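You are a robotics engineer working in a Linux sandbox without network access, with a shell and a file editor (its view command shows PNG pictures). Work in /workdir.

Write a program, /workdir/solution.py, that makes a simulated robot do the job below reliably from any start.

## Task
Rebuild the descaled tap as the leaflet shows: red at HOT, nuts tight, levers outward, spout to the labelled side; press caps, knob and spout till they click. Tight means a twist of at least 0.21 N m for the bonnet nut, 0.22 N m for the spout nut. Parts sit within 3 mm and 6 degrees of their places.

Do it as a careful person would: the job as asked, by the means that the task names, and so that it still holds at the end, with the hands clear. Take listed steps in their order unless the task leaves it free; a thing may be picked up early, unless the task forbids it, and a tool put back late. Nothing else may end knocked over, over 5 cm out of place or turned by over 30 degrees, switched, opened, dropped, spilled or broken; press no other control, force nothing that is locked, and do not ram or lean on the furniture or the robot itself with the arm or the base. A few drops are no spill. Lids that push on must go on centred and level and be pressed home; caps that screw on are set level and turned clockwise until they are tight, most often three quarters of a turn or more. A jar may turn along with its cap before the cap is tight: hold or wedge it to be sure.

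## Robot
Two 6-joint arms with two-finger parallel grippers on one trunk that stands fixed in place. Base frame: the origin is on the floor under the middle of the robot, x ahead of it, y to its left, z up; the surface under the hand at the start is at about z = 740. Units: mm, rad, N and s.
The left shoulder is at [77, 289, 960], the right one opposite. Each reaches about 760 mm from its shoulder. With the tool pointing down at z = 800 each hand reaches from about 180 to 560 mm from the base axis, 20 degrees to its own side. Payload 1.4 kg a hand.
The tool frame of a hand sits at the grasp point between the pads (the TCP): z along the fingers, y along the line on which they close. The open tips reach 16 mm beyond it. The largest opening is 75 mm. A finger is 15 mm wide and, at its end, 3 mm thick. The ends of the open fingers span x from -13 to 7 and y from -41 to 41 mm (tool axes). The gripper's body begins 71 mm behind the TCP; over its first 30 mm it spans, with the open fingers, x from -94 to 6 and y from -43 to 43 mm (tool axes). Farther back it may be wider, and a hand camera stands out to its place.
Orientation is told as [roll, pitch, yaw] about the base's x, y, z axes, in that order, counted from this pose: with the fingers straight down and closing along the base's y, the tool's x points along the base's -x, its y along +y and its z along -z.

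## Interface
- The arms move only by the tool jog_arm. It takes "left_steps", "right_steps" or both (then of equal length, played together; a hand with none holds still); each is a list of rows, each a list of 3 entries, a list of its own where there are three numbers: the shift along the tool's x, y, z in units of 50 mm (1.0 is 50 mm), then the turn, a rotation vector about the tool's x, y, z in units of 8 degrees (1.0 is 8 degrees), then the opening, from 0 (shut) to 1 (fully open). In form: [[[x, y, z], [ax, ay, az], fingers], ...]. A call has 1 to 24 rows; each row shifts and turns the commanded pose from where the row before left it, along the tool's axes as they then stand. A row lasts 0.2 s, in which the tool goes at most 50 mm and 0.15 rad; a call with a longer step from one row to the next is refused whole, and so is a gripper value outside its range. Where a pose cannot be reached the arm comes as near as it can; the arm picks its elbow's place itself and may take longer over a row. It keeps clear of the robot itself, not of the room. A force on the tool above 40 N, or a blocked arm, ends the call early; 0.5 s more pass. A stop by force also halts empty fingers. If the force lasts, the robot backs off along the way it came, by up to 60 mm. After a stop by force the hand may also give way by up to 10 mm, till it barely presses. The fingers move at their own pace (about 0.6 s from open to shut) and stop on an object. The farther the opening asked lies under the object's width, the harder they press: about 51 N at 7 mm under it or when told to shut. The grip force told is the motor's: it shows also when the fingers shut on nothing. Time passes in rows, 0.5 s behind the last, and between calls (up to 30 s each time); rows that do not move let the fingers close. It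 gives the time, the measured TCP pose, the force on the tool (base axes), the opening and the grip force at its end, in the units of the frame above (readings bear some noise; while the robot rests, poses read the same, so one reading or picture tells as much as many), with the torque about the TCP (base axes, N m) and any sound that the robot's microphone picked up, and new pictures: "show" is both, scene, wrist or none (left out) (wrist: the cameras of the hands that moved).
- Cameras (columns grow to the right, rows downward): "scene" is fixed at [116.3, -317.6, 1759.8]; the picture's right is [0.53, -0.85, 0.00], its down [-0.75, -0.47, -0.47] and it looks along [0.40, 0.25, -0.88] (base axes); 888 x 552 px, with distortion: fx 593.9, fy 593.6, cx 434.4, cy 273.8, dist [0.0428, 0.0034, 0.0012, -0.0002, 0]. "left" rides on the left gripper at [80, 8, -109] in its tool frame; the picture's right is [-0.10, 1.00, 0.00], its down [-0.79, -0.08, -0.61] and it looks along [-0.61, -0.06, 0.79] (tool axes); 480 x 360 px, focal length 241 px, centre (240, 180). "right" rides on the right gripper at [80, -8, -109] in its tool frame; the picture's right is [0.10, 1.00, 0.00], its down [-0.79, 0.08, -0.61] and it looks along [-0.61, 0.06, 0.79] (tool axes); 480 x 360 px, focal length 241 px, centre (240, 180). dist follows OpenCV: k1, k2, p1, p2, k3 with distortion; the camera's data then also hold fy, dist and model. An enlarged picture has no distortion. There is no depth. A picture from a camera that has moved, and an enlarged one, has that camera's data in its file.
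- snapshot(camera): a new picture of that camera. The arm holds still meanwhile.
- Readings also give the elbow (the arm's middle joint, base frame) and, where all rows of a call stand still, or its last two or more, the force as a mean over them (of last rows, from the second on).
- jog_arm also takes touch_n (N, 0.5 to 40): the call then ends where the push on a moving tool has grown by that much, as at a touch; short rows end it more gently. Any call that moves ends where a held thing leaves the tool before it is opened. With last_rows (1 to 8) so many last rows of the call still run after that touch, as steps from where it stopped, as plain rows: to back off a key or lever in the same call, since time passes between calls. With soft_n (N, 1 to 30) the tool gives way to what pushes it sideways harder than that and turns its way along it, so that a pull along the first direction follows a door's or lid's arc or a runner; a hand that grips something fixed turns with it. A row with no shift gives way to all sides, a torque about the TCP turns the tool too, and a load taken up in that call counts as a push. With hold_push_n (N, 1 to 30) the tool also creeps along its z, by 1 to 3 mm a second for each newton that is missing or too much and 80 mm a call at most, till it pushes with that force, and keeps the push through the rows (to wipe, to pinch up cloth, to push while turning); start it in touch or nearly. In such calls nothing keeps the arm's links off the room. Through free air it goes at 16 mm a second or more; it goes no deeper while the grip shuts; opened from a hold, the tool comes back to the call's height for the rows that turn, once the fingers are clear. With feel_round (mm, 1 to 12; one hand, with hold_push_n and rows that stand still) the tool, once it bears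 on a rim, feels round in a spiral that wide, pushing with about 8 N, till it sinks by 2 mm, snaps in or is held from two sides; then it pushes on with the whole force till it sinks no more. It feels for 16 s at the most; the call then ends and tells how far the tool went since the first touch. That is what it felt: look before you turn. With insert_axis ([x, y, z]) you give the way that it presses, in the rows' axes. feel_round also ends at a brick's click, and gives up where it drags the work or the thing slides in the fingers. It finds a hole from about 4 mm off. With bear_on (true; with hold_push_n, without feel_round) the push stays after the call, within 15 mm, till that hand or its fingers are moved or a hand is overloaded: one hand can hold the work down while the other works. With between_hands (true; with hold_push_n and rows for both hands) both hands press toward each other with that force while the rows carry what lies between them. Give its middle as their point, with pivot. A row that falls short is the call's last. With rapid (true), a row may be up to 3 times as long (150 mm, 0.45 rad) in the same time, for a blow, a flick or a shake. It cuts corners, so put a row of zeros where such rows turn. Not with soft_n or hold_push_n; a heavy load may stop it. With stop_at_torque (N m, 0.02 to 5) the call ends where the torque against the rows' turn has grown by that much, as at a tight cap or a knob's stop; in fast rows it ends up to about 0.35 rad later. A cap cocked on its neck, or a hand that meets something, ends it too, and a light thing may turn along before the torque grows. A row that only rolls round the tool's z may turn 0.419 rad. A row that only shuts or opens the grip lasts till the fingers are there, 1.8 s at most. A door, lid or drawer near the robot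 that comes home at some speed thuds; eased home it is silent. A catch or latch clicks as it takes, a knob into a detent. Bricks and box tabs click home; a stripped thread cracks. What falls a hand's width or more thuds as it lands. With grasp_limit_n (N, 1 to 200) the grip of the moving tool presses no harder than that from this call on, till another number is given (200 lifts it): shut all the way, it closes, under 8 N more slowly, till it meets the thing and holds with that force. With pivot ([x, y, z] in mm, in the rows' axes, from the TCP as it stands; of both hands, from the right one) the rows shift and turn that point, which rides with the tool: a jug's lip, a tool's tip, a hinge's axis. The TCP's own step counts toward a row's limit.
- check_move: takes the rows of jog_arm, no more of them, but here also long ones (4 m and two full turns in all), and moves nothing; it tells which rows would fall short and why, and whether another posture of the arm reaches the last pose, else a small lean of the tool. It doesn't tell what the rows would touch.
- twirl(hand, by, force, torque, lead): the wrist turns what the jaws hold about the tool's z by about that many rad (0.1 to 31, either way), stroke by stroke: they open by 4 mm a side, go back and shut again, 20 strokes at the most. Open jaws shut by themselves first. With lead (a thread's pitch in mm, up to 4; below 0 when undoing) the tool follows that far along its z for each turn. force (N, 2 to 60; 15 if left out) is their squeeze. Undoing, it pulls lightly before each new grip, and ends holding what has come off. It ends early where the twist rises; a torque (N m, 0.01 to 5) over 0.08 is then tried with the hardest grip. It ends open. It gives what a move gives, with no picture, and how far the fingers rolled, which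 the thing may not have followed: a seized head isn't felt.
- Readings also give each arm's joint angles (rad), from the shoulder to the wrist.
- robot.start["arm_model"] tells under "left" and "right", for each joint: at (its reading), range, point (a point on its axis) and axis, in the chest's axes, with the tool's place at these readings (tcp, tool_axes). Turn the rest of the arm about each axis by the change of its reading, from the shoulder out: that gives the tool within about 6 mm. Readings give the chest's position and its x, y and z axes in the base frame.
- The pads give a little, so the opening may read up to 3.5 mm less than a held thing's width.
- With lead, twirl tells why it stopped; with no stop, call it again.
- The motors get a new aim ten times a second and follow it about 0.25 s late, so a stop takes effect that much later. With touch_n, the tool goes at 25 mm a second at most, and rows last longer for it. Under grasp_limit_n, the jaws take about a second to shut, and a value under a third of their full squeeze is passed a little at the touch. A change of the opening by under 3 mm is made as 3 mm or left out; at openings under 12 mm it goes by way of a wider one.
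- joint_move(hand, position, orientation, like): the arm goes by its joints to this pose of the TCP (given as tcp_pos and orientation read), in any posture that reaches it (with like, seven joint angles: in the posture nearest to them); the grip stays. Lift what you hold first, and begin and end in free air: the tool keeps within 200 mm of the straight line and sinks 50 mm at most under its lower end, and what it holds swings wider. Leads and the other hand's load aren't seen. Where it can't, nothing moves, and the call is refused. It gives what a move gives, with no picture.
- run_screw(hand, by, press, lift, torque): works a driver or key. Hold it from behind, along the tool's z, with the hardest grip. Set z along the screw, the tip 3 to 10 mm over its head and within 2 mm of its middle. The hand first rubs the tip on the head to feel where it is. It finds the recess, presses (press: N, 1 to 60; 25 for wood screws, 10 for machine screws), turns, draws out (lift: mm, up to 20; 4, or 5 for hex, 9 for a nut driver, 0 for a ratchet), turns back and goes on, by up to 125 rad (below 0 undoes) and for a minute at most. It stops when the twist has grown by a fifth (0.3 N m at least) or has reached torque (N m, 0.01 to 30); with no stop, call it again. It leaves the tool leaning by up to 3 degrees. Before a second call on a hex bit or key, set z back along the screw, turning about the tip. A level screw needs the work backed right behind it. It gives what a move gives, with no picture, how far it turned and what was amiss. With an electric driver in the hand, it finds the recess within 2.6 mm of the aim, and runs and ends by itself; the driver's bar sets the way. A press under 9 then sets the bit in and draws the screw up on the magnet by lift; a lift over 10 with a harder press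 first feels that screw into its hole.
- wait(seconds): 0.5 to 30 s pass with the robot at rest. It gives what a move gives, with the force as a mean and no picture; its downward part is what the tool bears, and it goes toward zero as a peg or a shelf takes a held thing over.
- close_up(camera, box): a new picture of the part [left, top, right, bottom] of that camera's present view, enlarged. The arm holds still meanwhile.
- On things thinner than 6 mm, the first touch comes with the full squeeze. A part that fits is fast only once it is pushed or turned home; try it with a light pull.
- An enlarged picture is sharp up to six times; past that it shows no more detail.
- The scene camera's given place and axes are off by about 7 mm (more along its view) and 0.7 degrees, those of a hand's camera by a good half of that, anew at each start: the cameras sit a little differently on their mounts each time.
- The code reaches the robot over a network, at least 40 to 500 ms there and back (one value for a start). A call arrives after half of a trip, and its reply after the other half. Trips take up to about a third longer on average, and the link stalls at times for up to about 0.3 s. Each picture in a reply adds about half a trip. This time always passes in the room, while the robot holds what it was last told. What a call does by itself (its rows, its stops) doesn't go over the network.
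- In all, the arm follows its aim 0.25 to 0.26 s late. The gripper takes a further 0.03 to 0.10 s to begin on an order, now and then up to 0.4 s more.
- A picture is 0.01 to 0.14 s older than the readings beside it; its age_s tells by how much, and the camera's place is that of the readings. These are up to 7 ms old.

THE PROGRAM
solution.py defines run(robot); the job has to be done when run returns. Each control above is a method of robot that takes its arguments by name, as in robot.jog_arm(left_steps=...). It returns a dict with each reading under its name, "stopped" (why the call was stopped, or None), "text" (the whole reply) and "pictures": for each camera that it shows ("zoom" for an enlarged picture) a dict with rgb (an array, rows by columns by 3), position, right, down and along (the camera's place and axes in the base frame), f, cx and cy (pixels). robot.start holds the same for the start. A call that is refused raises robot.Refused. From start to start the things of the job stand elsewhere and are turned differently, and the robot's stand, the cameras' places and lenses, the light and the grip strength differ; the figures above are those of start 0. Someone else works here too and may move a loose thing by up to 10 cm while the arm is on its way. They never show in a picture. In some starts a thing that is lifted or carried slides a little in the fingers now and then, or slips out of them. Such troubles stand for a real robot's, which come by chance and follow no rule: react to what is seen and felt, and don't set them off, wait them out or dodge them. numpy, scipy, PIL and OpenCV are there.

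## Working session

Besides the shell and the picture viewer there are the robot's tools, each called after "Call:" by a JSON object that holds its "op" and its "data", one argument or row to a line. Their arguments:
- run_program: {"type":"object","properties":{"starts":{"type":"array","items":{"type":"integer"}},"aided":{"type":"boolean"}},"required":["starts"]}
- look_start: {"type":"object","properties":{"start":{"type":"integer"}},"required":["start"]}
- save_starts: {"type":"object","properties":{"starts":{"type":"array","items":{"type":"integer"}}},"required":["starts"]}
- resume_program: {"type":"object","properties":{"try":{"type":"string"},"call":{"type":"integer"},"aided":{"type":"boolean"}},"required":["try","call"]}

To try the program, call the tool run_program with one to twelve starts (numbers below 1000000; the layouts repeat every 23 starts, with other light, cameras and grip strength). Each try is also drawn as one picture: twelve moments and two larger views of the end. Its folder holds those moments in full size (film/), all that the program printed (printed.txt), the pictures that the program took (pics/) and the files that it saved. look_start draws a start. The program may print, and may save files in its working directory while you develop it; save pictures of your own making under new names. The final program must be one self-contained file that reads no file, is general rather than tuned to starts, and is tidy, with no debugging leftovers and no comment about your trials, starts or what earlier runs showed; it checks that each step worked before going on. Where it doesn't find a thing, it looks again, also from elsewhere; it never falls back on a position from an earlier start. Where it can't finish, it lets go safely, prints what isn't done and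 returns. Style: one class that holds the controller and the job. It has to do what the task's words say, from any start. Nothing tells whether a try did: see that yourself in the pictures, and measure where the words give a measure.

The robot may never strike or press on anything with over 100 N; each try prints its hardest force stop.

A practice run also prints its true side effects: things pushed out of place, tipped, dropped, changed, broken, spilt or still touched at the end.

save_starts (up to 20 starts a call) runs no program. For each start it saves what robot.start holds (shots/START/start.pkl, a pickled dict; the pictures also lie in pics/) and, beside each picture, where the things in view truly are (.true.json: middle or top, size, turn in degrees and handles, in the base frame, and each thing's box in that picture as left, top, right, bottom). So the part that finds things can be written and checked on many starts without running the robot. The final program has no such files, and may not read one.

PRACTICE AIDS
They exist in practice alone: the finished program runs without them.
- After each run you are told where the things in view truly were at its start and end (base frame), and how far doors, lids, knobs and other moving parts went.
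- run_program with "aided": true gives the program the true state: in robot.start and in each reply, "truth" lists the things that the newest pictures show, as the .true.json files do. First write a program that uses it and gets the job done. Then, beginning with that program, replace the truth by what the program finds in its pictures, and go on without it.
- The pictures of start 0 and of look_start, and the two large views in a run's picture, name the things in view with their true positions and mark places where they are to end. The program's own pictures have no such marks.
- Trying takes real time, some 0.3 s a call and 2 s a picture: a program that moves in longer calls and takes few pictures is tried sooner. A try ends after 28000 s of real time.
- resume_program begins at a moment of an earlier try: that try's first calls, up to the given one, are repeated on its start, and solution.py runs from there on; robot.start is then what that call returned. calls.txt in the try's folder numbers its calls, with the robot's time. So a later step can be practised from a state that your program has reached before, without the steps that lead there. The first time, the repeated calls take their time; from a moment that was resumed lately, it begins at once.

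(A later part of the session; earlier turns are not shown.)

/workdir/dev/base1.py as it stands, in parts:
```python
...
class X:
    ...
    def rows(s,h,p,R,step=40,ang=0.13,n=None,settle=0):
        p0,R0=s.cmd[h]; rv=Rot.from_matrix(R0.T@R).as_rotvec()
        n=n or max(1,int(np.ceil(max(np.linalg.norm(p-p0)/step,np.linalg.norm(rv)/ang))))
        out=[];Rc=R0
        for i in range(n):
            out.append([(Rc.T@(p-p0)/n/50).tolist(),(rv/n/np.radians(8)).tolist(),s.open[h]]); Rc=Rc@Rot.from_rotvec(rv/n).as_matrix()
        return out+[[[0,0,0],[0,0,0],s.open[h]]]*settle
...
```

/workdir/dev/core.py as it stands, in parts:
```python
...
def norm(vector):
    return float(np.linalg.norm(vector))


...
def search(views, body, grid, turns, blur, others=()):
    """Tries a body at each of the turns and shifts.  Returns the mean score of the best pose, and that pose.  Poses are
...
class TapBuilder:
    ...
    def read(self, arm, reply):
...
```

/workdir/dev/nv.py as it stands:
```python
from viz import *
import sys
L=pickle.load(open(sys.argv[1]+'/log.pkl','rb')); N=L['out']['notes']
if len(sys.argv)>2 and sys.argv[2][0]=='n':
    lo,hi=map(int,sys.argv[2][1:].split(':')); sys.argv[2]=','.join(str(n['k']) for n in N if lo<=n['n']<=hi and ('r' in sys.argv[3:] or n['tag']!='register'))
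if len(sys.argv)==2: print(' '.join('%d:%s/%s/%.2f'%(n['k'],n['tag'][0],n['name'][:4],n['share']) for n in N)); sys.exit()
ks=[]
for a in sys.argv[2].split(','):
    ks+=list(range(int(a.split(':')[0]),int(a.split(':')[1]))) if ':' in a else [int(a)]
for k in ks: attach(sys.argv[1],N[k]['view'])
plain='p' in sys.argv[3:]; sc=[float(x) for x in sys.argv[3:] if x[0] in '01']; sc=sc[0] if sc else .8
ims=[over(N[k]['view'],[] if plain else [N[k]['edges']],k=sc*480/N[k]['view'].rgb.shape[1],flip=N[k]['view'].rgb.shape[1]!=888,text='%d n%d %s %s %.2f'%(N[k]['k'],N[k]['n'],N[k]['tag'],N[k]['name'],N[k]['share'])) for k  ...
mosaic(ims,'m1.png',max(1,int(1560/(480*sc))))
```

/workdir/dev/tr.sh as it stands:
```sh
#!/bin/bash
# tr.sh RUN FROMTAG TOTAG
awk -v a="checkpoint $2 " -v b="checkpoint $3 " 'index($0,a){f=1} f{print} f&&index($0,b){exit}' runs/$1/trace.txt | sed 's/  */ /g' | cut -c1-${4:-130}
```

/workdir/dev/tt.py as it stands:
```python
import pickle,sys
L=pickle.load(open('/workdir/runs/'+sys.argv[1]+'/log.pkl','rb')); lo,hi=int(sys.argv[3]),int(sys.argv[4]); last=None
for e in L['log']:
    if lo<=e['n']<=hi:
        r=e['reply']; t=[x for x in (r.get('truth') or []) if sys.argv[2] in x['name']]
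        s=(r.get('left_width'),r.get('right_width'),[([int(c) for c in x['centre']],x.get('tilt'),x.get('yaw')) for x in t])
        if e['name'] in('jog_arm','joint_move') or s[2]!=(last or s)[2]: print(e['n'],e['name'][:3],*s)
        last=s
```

```bash
cd /workdir && python3 dev/tt.py 054_start25 "spout nut" 883 910; cat > dev/slips.py <<'E'
import pickle,glob,sys,numpy as np,re
np.set_printoptions(precision=0,suppress=True,linewidth=200)
for r in sorted(glob.glob('/workdir/runs/'+sys.argv[1]+'*')):
    L=pickle.load(open(r+'/log.pkl','rb'))['log']
    for i,e in enumerate(L):
        s=e['reply'].get('stopped') or ''
        if 'left the tool' in s:
            hand='left' if 'left_steps' in e['args'] else 'right'; rows=e['args'][hand+'_steps']; prev=[x for x in L[:i] if hand+'_width' in x['reply']]
            k=max(j for j,x in enumerate(prev) if 'grasp_limit_n' in x['args']) if 'grasp_limit_n' not in e['args'] else None
            if k is None: continue
            row=int(re.search(r'row (\d+)',s).group(1))
            print(r[-11:],e['n'],hand,'row',row,'/',len(rows),'calls since grasp',len(prev)-k,'grasp z',prev[k]['reply'][hand+'_tcp_pos'][2],'w',prev[k]['reply'][hand+'_width'],'f',prev[k]['reply'][hand+'_grasp_force'],'from',np.array(prev[-1]['reply'][hand+'_tcp_pos']),'to',np.array(e['reply'][hand+'_tcp_pos']),'dt',round(e['reply']['t']-prev[k]['reply']['t'],1),'step',round(50*np.linalg.norm(rows[row-1][0]),1),re.findall('heard.*',e['reply']['text']))
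E
python3 dev/slips.py 050; python3 dev/slips.py 054;  python3 dev/slips.py 04; python3 dev/slips.py 053
```

```text
883 jog 75.1 50.5 []
884 jog 75.1 50.5 []
885 jog 75.1 34.6 []
886 jog 75.1 34.6 []
887 jog 75.1 0.0 []
888 joi 75.1 0.0 []
889 jog 75.1 52.1 []
890 jog 75.1 52.1 []
891 joi 75.1 52.1 []
892 jog 75.1 52.1 []
893 jog 75.1 52.1 []
894 jog 75.1 75.1 []
896 jog 75.1 75.1 []
898 jog 75.1 75.1 []
900 jog 75.1 75.1 []
903 jog 75.1 75.1 []
905 jog 75.1 75.1 []
907 jog 75.1 75.1 []
909 jog 75.1 75.1 []
910 jog 75.1 75.1 []
/050_start1 950 right row 7 / 16 calls since grasp 2 grasp z 768.3 w 35.1 f 33.8 from [ 481. -458.  807.] to [ 482. -458.  911.] dt 4.8 step 16.3 []
/050_start2 642 left row 9 / 9 calls since grasp 1 grasp z 756.8 w 31.4 f 40.5 from [458. 290. 757.] to [460. 291. 799.] dt 2.2 step 0.0 []
054_start25 887 right row 8 / 17 calls since grasp 2 grasp z 769.0 w 34.6 f 40.0 from [ 429. -497.  804.] to [ 431. -497.  924.] dt 5.5 step 17.0 ['heard: thud, thud']
054_start27 750 left row 6 / 9 calls since grasp 1 grasp z 761.3 w 31.5 f 37.0 from [492. 170. 761.] to [494. 170. 798.] dt 1.8 step 5.8 []
054_start30 249 right row 5 / 5 calls since grasp 11 grasp z 763.5 w 17.3 f 4.0 from [520. -95. 842.] to [522. -94. 842.] dt 29.7 step 0.0 []
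/044_start4 2097 right row 2 / 5 calls since grasp 8 grasp z 894.8 w 17.4 f 53.0 from [ 498. -110.  876.] to [ 423. -141.  762.] dt 40.9 step 9.0 []
/053_start2 2427 right row 6 / 22 calls since grasp 4 grasp z 761.5 w 24.0 f 37.7 from [ 591. -445.  801.] to [ 587. -444.  892.] dt 11.6 step 23.7 []
/053_start4 3718 right row 5 / 5 calls since grasp 25 grasp z 761.7 w 21.1 f 36.4 from [526.  -8. 887.] to [527.  -6. 895.] dt 66.9 step 0.0 []
```

```bash
cd /workdir && cat > dev/sb.py <<'E'
import sys,re
# show the N lines before each setback
N=int(sys.argv[1])
for run in sys.argv[2:]:
    L=[re.sub(r' +',' ',l.rstrip())[:135] for l in open('/workdir/runs/'+run+'/trace.txt')]
    for i,l in enumerate(L):
        if l.startswith('== checkpoint f'): print('---',run); print('\n'.join(L[max(0,i-N):i+1]))
E
python3 dev/sb.py 7 054_start26 054_start29 054_start33
```

```text
--- 054_start26
 bear 19 [-2.7 2.7 20.6]
 held cam [-1.06 1.96 -4.01] grip change [-0.14 0.46 0.23 -0.32 -0.51 0. ] [0.79]
== checkpoint h617 call 617 t 981.2
 placed [-0.43 -0.05 0.43 2.47 1.22 0. ] [0.93 0. ]
== checkpoint 7 call 619 t 981.2
## bonnet nut right tipped 0 ('right', 44, 0) yaw 89 61 call 619
bonnet nut: it is not where it was
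== checkpoint f625 call 625 t 1002.1
--- 054_start26
 held cam [-3. -2.34 -0.14] grip change [ 0.08 -0.1 0.02 0.07 0.06 -0. ] [0.9]
 gate 68 at -5.8 [ 0.14 -0.08 0. -1.24 2.25 0. ]
 bear 2 [-5.7 4.3 1.1]
 held cam [-2.57 -2.44 0.94] grip change [-0.05 0.17 0.01 0.21 0.01 -0. ] [0.9]
== checkpoint h1649 call 1649 t 2701.9
 placed [ 0.02 -0.53 12.16 1.15 -3.29 0.02] [0.7 0.72 0.7 0.7 0.76 0. ]
rod: it does not go home
== checkpoint f1653 call 1653 t 2701.9
--- 054_start29
 held cam [0.12 0.12 0.99] grip change [-0.09 -0.07 0.05 -0.04 0.04 -0. ] [0.74]
 dip lead 27 left 34.4 [-3.1 -1.8 5.3]
 dip lead 39 left 33.0 [-4.1 -1.8 6.8]
 held cam [0.45 0.72 1.37] grip change [-0.01 -0. -0.02 -0.02 0.04 -0. ] [0.74]
 twist 2 60 0.02 35.4
 placed [-1.48 -0.6 18.6 -0.2 0.89 66.54] [0.43 0.52 0.4 0.36 0. ]
spout nut: it cannot be seen on its post
== checkpoint f927 call 927 t 1844.8
--- 054_start29
 bear 23 [-4.4 -2.8 12.3]
 held cam [ 3.53 -1.1 4.23] grip change [ 2.02 0.85 -1.71 -0.14 0.2 0. ] [0.64 0.64]
 bear 27 [-1.7 -1.6 17.8]
 held cam [ 3.1 -1.46 5.14] grip change [-0.67 -0.71 -3.47 -9.15 15.39 -0.09] [0.72 0.95]
 bear 31 [-1.5 -1.1 21.2]
 held cam [ 3.74 -0.82 5.04] grip change [-3.17 -0.18 0.65 -6.1 10.2 -0.06] [0. 0.28]
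cap: it cannot be seen in the hand
== checkpoint f1378 call 1378 t 2686.5
--- 054_start29
 placed [-0.2 -0.31 0.02 -2.84 0.44 -1.48] [0.94 0. ]
 straight? lever True [-1.03 0.3 0. ]
== checkpoint 16 call 1491 t 2868.5
## rod left tipped 0 ('left', 50, 0) yaw -29 -39 call 1491
 take 1 [603.93 157.56 742.4 ] [-4.94 4.7 34.33 1.14 0.41 -0.36]
 take 0.35 [605.61 154.32 743.02] [-5.7 4.85 9.36 0.44 0.73 0.07]
rod: it is not where it was
== checkpoint f1498 call 1498 t 2885.5
--- 054_start29
 straight? knob True [-0.65 0.55 0. ]
== checkpoint 18 call 1643 t 3098.3
 spout [ -0.58 -80.17 5.47] 0.86
 bow 0.53 178.0
## spout left tipped 0 ('left', 68, 5) yaw -67 -68 call 1651
 take 1 [602.94 105.47 744.12] [-25.01 54.36 26.4 0.15 0.3 0.31]
spout: it is not where it was
== checkpoint f1657 call 1657 t 3132.0
--- 054_start33
 dip lead 35 left 2.8 [-3.4 3.8 1. ]
 dip lead 39 left 2.1 [-1.2 1.5 1.8]
 dip lead 43 left 0.5 [-4. 4. 1.7]
 held cam [-2.42 -0.7 0.44] grip change [ 1.74 -3.25 -12.13 12.58 12.5 0.17] [0.69 0.87]
 gate 80 at -15.2 [ 1. -2.38 0. 17.22 7.06 0. ]
 held cam [-3.22 -0.64 -2.83] grip change [-5.49 2.3 -7.42 -0.06 -0.03 -0. ] [0. 0.35]
washer: it cannot be seen in the hand
== checkpoint f436 call 436 t 905.3
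```

```bash
cd /workdir && python3 dev/nv.py runs/054_start29 n927:927 0.8 && cp m1.png m2.png && python3 dev/nv.py runs/054_start26 n1649:1653 0.8
```

```text
(no output)
```

View /workdir/m2.png

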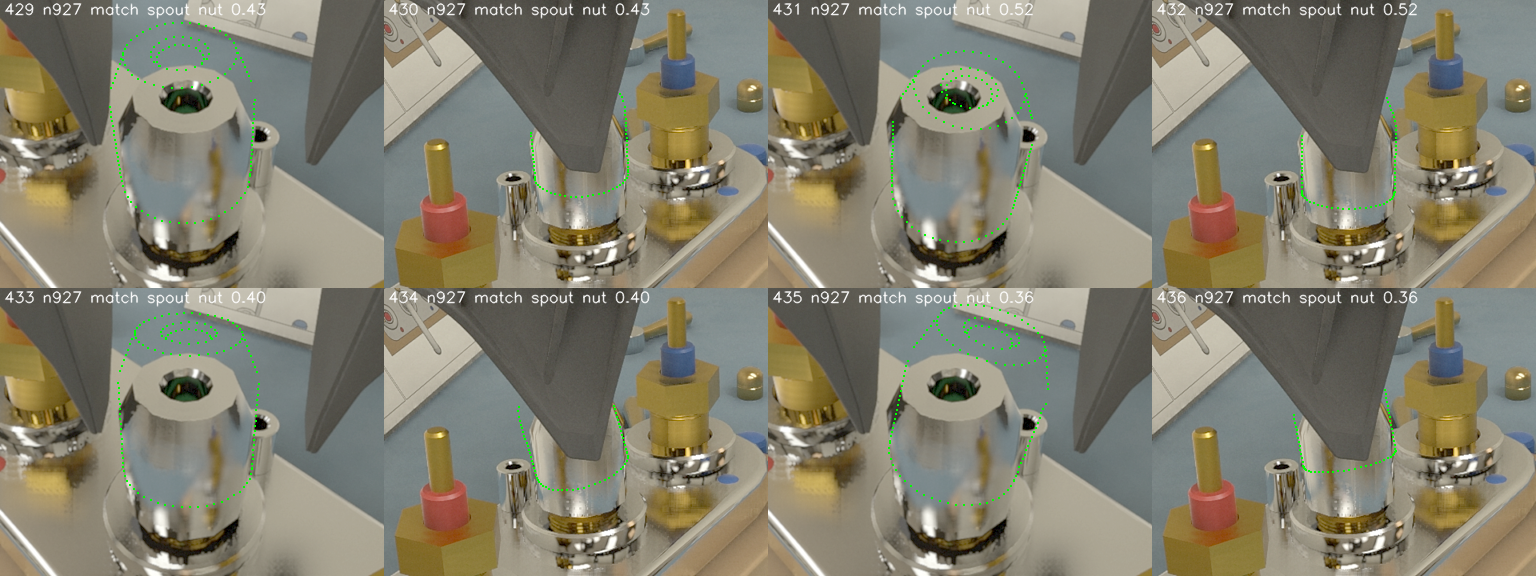

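View /workdir/m1.png

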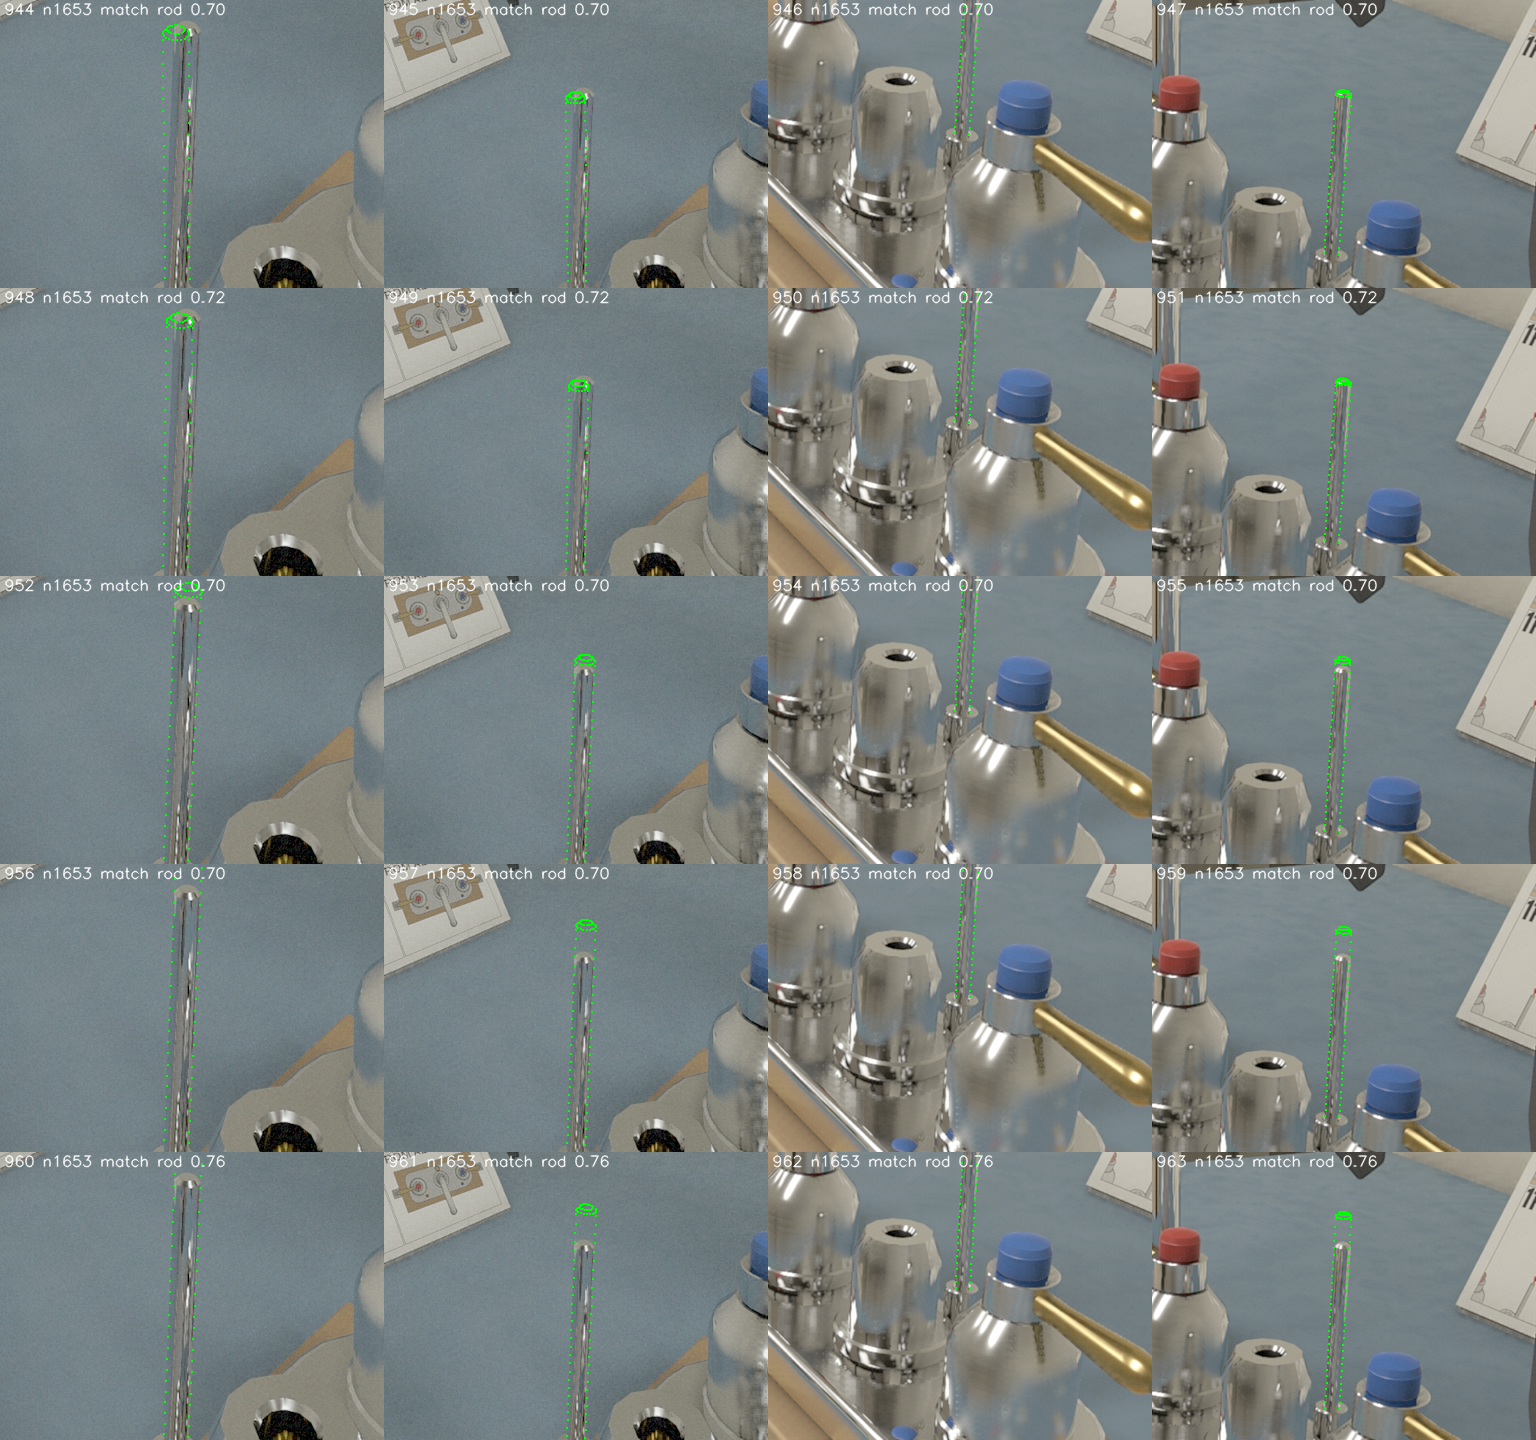

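```bash
cd /workdir && python3 dev/tt.py 054_start26 "lift rod" 1630 1660; dev/tr.sh 054_start26 h1649 17 | head -40
```

```text
1630 jog 5.1 74.9 [([556, -101, 857], 2, -86.0)]
1631 jog 5.1 74.9 [([556, -101, 857], 2, -86.0)]
1636 jog 5.1 74.9 [([555, -99, 847], 3, -86.0)]
1641 jog 5.1 74.9 [([555, -100, 840], 3, -86.0)]
1642 jog 5.1 74.9 [([555, -100, 835], 3, -86.0)]
1647 jog 5.1 74.9 [([555, -100, 837], 3, -86.0)]
1648 jog 22.1 74.9 [([551, -102, 835], 4, -84.0)]
1649 jog 22.1 74.9 [([551, -102, 835], 4, -84.0)]
1654 joi 22.1 74.9 [([551, -102, 835], 4, -84.0)]
1655 jog 22.1 74.9 [([551, -102, 835], 4, -84.0)]
1656 jog 22.1 74.9 [([551, -102, 835], 4, -84.0)]
1657 jog 74.9 74.9 [([551, -102, 835], 4, -84.0)]
1658 jog 74.9 74.9 [([551, -102, 835], 4, -84.0)]
1659 jog 74.9 74.9 [([551, -102, 835], 4, -84.0)]
== checkpoint h1649 call 1649 t 2701.9
 placed [ 0.02 -0.53 12.16 1.15 -3.29 0.02] [0.7 0.72 0.7 0.7 0.76 0. ]
rod: it does not go home
== checkpoint f1653 call 1653 t 2701.9
 placed [ 0.52 0.37 0.16 2.17 -3.09 -0.01] [0.98 0. ]
 take 1 [ 556.37 -100.5 789.42] [-2.9 -2.93 43.38 0.15 0.05 0.72]
 take 0.35 [ 554.65 -101.47 790.13] [ 4.07 -0.8 16.62 0.22 -0.14 -0.07]
 take 0.07 [ 556.87 -100.47 790.51] [-1.13 -0.6 3.77 0.22 -0.27 0.07]
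 settled [ 0.89 -0.13 -0.49 0.5 -0.25 -0.01]
 width 4.8 28.8
 bear 2 [-2.9 -2.3 3.2]
 held cam [-0.33 -0.26 0.87] grip change [-1.73 -1.35 1.29 -0.24 -0.58 -0. ] [0.92]
== checkpoint h1685 call 1685 t 2748.5
 placed [ 0.4 0.42 0.69 1.23 -3.17 0.57] [0.89 0. ]
 placed [-0.14 0.21 0.1 2.55 -0.24 -0.26] [0.9 0. ]
 straight? lever True [ 0.37 -0.13 0. ]
 placed [-0.24 0.02 0.02 -2.49 0.63 -0.75] [0.92 0. ]
 straight? lever True [-0.4 -0.1 0. ]
== checkpoint 17 call 1696 t 2757.9
```

```bash
cd /workdir && python3 dev/nv.py runs/054_start29 n1492:1498 0.8 && cp m1.png m2.png && python3 dev/nv.py runs/054_start29 n1652:1657 0.8 && python3 - <<'E'
import cv2,numpy as np
a,b=cv2.imread('m2.png'),cv2.imread('m1.png'); w=max(a.shape[1],b.shape[1])
cv2.imwrite('m1.png',np.vstack([np.pad(x,((0,0),(0,w-x.shape[1]),(0,0))) for x in (a,b)]))
E
grep -n "tap seen\|fixture\|found rod\|found cart\| spout \[" runs/054_start29/trace.txt | sed 's/  */ /g' | head -40
```

```text
1: fixture [0.19 0.35 0.33 0.23 0.24] [ 647.86 -190.55 740. ] -8.7 0.43
2: fixture [0.19 0.35 0.33 0.23 0.24] [402.42 -57.88 740. ] 15.6 0.40
3: fixture [0.43 0.56 0.36 0.21 0.23] [ 528.31 -108.2 740. ] -2.8 0.89
4: tap seen 0.73 [ 3.87 -2.75 -1.28]
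5: tap seen 0.76 [-0.27 -1.07 2.84]
6: tap seen 0.67 [-0.46 3.29 -4.08]
7: tap seen 0.77 [15.03 -4.08 0.27]
8: tap seen 0.82 [-2.48 -0.45 -1.16]
9: tap seen 0.74 [ 1.61 -1.8 1.27]
10: fixture [0.01 0.97 0.52] [604.88 186.62 740. ] -3.9 0.97
11: found cartridge blue [607.5 270.7 795. ] 0 0 1.70
12: found cartridge red [605.1 215.7 793.8] 0 0 1.69
13: found rod [603.1 160.6 786.5] 0 -1 1.53
14: spout [ -1.13 -79.72 5.49] 0.9
32: tap seen 0.84 [-0.96 3.24 -1.13]
33: tap seen 0.81 [-2.04 -2.12 -0.05]
34: tap seen 0.83 [-0.88 1.95 -0.19]
35: tap seen 0.78 [ 1.23 1.18 -0.37]
36: tap seen 0.75 [ 1.25 -3.5 -1.82]
37: tap seen 0.85 [ 0.68 -1.21 -0.93]
38: tap seen 0.80 [ 0.28 0.79 -0.68]
39: tap seen 0.69 [-0.2 0.32 -0.41]
676: found rod [601.2 156.9 782.6] 0 -1 1.33
741: spout [ -0.58 -80.17 5.47] 0.86
747: spout [ -0.1 -80.43 5.39] 0.93
```

View /workdir/m1.png

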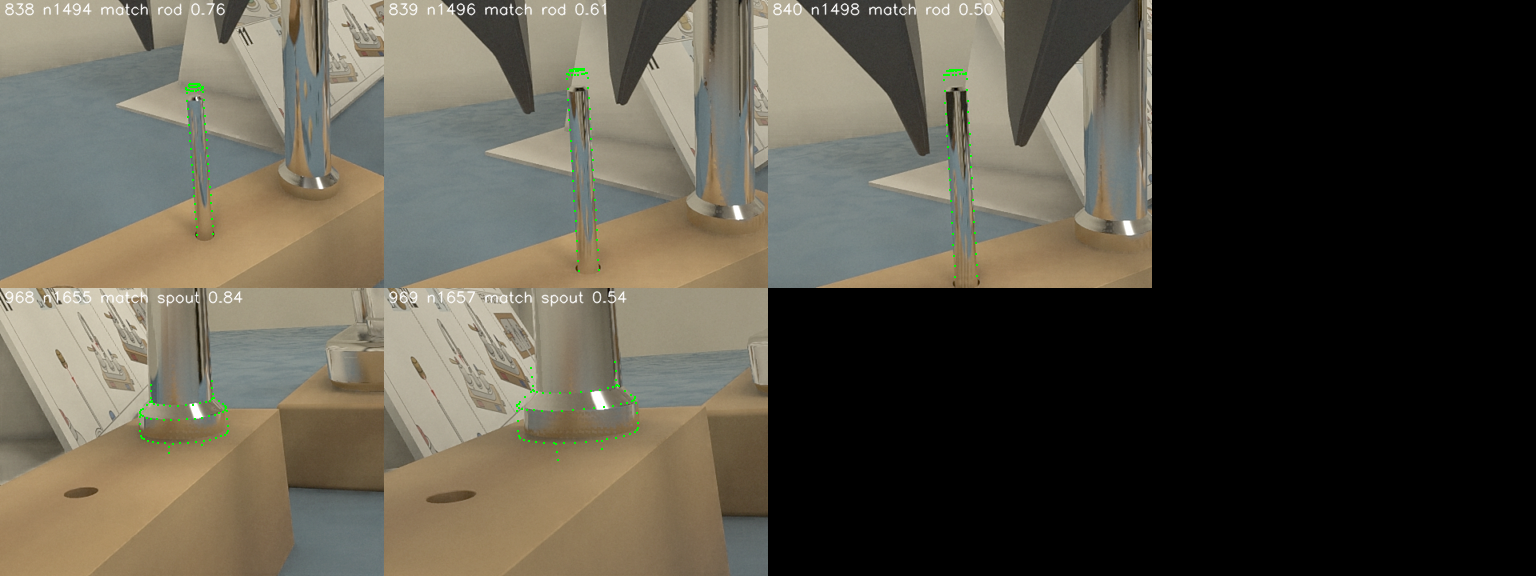

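```bash
cd /workdir && cat > dev/moved.py <<'E'
import pickle,glob,sys,re,numpy as np
for r in sorted(glob.glob('/workdir/runs/'+sys.argv[1]+'*')):
    P=pickle.load(open(r+'/log.pkl','rb')); L=P['log']; T=open(r+'/trace.txt').read()
    picks=[(int(n),name) for name,n in re.findall(r'## (.*?) (?:left|right).* call (\d+)',T)]
    seen={}; out=[]
    for e in [dict(n=0,reply=P['start'])]+L:
        for x in e['reply'].get('truth') or []:
            c=np.array(x['centre']); k=x['name']
            if c[2]>765: continue
            old=seen.setdefault(k,[])
            if not any(np.linalg.norm(c[:2]-o[:2])<12 for o in old):
                old.append(c); cap={'trim ring':3}.get(k,2 if k in('seat washer','valve bell','tap lever','bonnet nut') else 1)
                cur=[p for p in picks if p[0]<=e['n']]
                if len(old)>cap and not(cur and cur[-1][1].split()[-1] in k and e['n']-cur[-1][0]>8): out.append('%s@%d(%d,%d) during %s+%d'%(k,e['n'],c[0],c[1],cur and cur[-1][1],e['n']-(cur[-1][0] if cur else 0)))
    print(r[-7:],out)
E
python3 dev/moved.py 054
```

```text
start23 []
start24 []
start25 []
start26 []
start27 []
start28 ['trim ring@105(411,-249) during ring+5']
start29 []
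start30 ['bonnet nut@751(492,251) during bonnet nut+5', 'bonnet nut@752(486,263) during bonnet nut+6']
start31 []
start32 []
start33 []
start34 []
```

```bash
cd /workdir && python3 dev/sb.py 5 054_start30 054_start27 | cut -c1-120; python3 dev/tt.py 054_start30 "bonnet nut" 744 756;  python3 dev/tt.py 054_start26 "bonnet nut" 615 630; python3 dev/tt.py 054_start30 "lever" 1290 1300 | head -3; python3 dev/tt.py 054_start30 "seal" 247 256
```

```text
--- 054_start30
 width 17.3 4.0
 held cam [-0.11 -0.11 0.07] grip change [ 0.74 0.56 0.42 0.01 -0.32 0. ] [0.93]
 line_up 80 h 13.4 [ 0.24 0.02 -9.44 0.31 0.7 -0.04]
 [249] jog_arm stopped in row 5 (right hand): the held thing left the tool; the commanded pose is now the measured one [
seal: the arm stopped: stopped in row 5 (right hand): the held thing left the tool; the commanded pose is now the measur
== checkpoint f249 call 249 t 623.1
--- 054_start30
== checkpoint h744 call 744 t 1592.7
 placed [ 0.03 0.02 0.01 -0.02 0.04 -116.06] [0.98 0. ]
== checkpoint 8 call 746 t 1592.7
## bonnet nut left relay tipped 0 ('left', 20, 0) yaw -15 -30 call 746
bonnet nut: it is not where it was
== checkpoint f752 call 752 t 1617.8
--- 054_start30
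== checkpoint 13 call 1329 t 2819.2
## lever right relay tipped 0 ('right', 38, 4) yaw -61 75 call 1329
 take 1 [ 627.56 -393.84 741.2 ] [ 3.36 -3.47 46.52 0.63 -0.2 0.32]
 take 0.35 [ 628.81 -393.76 744.16] [ 0.29 -4.22 14.02 0.31 -0.52 -0.18]
lever: it is not where it was
== checkpoint f1337 call 1337 t 2845.2
--- 054_start27
 take 0.07 [492.5 167.41 738.06] [-4.37 -0.77 0.48 0.3 0.94 -0.3 ]
 settled [-0.19 -0.19 0.28 1.86 -0.26 -0.3 ]
 width 31.5 37.0
 [750] jog_arm stopped in row 6 (left hand): the held thing left the tool; the commanded pose is now the measured one []
bonnet nut: the arm stopped: stopped in row 6 (left hand): the held thing left the tool; the commanded pose is now the m
== checkpoint f750 call 750 t 1374.5
744 jog 74.9 50.4 [([513, 203, 747], 0, -105.0), ([520, -24, 821], 0, -86.0)]
747 jog 74.9 74.9 [([513, 203, 747], 0, -105.0), ([520, -24, 821], 0, -86.0)]
748 jog 74.9 74.9 [([513, 203, 747], 0, -105.0), ([520, -24, 821], 0, -86.0)]
749 jog 74.9 74.9 [([513, 203, 747], 0, -105.0), ([520, -24, 821], 0, -86.0)]
750 joi 74.9 74.9 [([513, 203, 747], 0, -105.0), ([520, -24, 821], 0, -86.0)]
751 jog 48.2 74.9 [([492, 251, 747], 0, -103.0), ([520, -24, 821], 0, -86.0)]
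752 clo None None [([486, 263, 747], 0, -102.0), ([520, -24, 821], 0, -86.0)]
753 joi 48.2 74.9 [([486, 263, 747], 0, -102.0), ([520, -24, 821], 0, -86.0)]
754 jog 48.2 74.9 [([486, 263, 747], 0, -102.0), ([520, -24, 821], 0, -86.0)]
755 jog 48.2 74.9 [([486, 263, 747], 0, -102.0), ([520, -24, 821], 0, -86.0)]
756 joi 48.2 74.9 [([486, 263, 747], 0, -102.0), ([520, -24, 821], 0, -86.0)]
615 jog 14.1 74.9 [([465, 180, 747], 0, -93.0), ([385, 242, 747], 0, -121.0)]
616 jog 31.0 74.9 [([465, 180, 747], 0, -93.0), ([385, 242, 747], 0, -121.0)]
617 jog 31.0 74.9 [([465, 180, 747], 0, -93.0), ([385, 242, 747], 0, -121.0)]
620 jog 31.0 74.9 [([465, 180, 747], 0, -93.0), ([385, 242, 747], 0, -121.0)]
621 jog 31.0 74.9 [([465, 180, 747], 0, -93.0), ([385, 242, 747], 0, -121.0)]
622 joi 31.0 74.9 [([465, 180, 747], 0, -93.0), ([385, 242, 747], 0, -121.0)]
623 jog 31.0 48.0 [([465, 180, 747], 0, -93.0), ([385, 242, 747], 0, -121.0)]
624 jog 31.0 48.0 [([465, 180, 747], 0, -93.0), ([385, 242, 747], 0, -121.0)]
626 joi 31.0 48.0 [([465, 180, 747], 0, -93.0), ([385, 242, 747], 0, -121.0)]
627 jog 31.0 48.0 [([465, 180, 747], 0, -93.0), ([385, 242, 747], 0, -121.0)]
628 jog 31.0 48.0 [([465, 180, 747], 0, -93.0), ([385, 242, 747], 0, -121.0)]
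629 jog 31.0 48.0 [([465, 180, 747], 0, -93.0), ([385, 242, 747], 0, -121.0)]
630 jog 31.0 48.0 [([465, 180, 747], 0, -93.0), ([385, 242, 747], 0, -121.0)]
1291 joi 74.5 62.6 [([582, -303, 746], 0, -96.0), ([634, -413, 746], 0, -90.0)]
1292 jog 74.5 40.7 [([582, -303, 746], 0, -96.0), ([634, -413, 746], 0, -90.0)]
1293 jog 74.5 40.7 [([582, -303, 746], 0, -96.0), ([634, -413, 746], 0, -90.0)]
247 jog 74.9 17.3 [([523, -100, 827], 1, -96.0)]
248 jog 74.9 17.3 [([520, -100, 825], 0, -97.0)]
249 jog 74.9 17.3 [([522, -100, 825], 1, -96.0)]
250 joi 74.9 17.3 [([522, -100, 825], 1, -96.0)]
251 jog 74.9 17.3 [([519, -101, 859], 1, -96.0)]
252 jog 74.9 17.3 [([518, -102, 833], 0, -96.0)]
255 jog 74.9 17.3 [([522, -100, 829], 0, -96.0)]
256 jog 74.9 17.3 [([521, -98, 832], 1, -97.0)]
```

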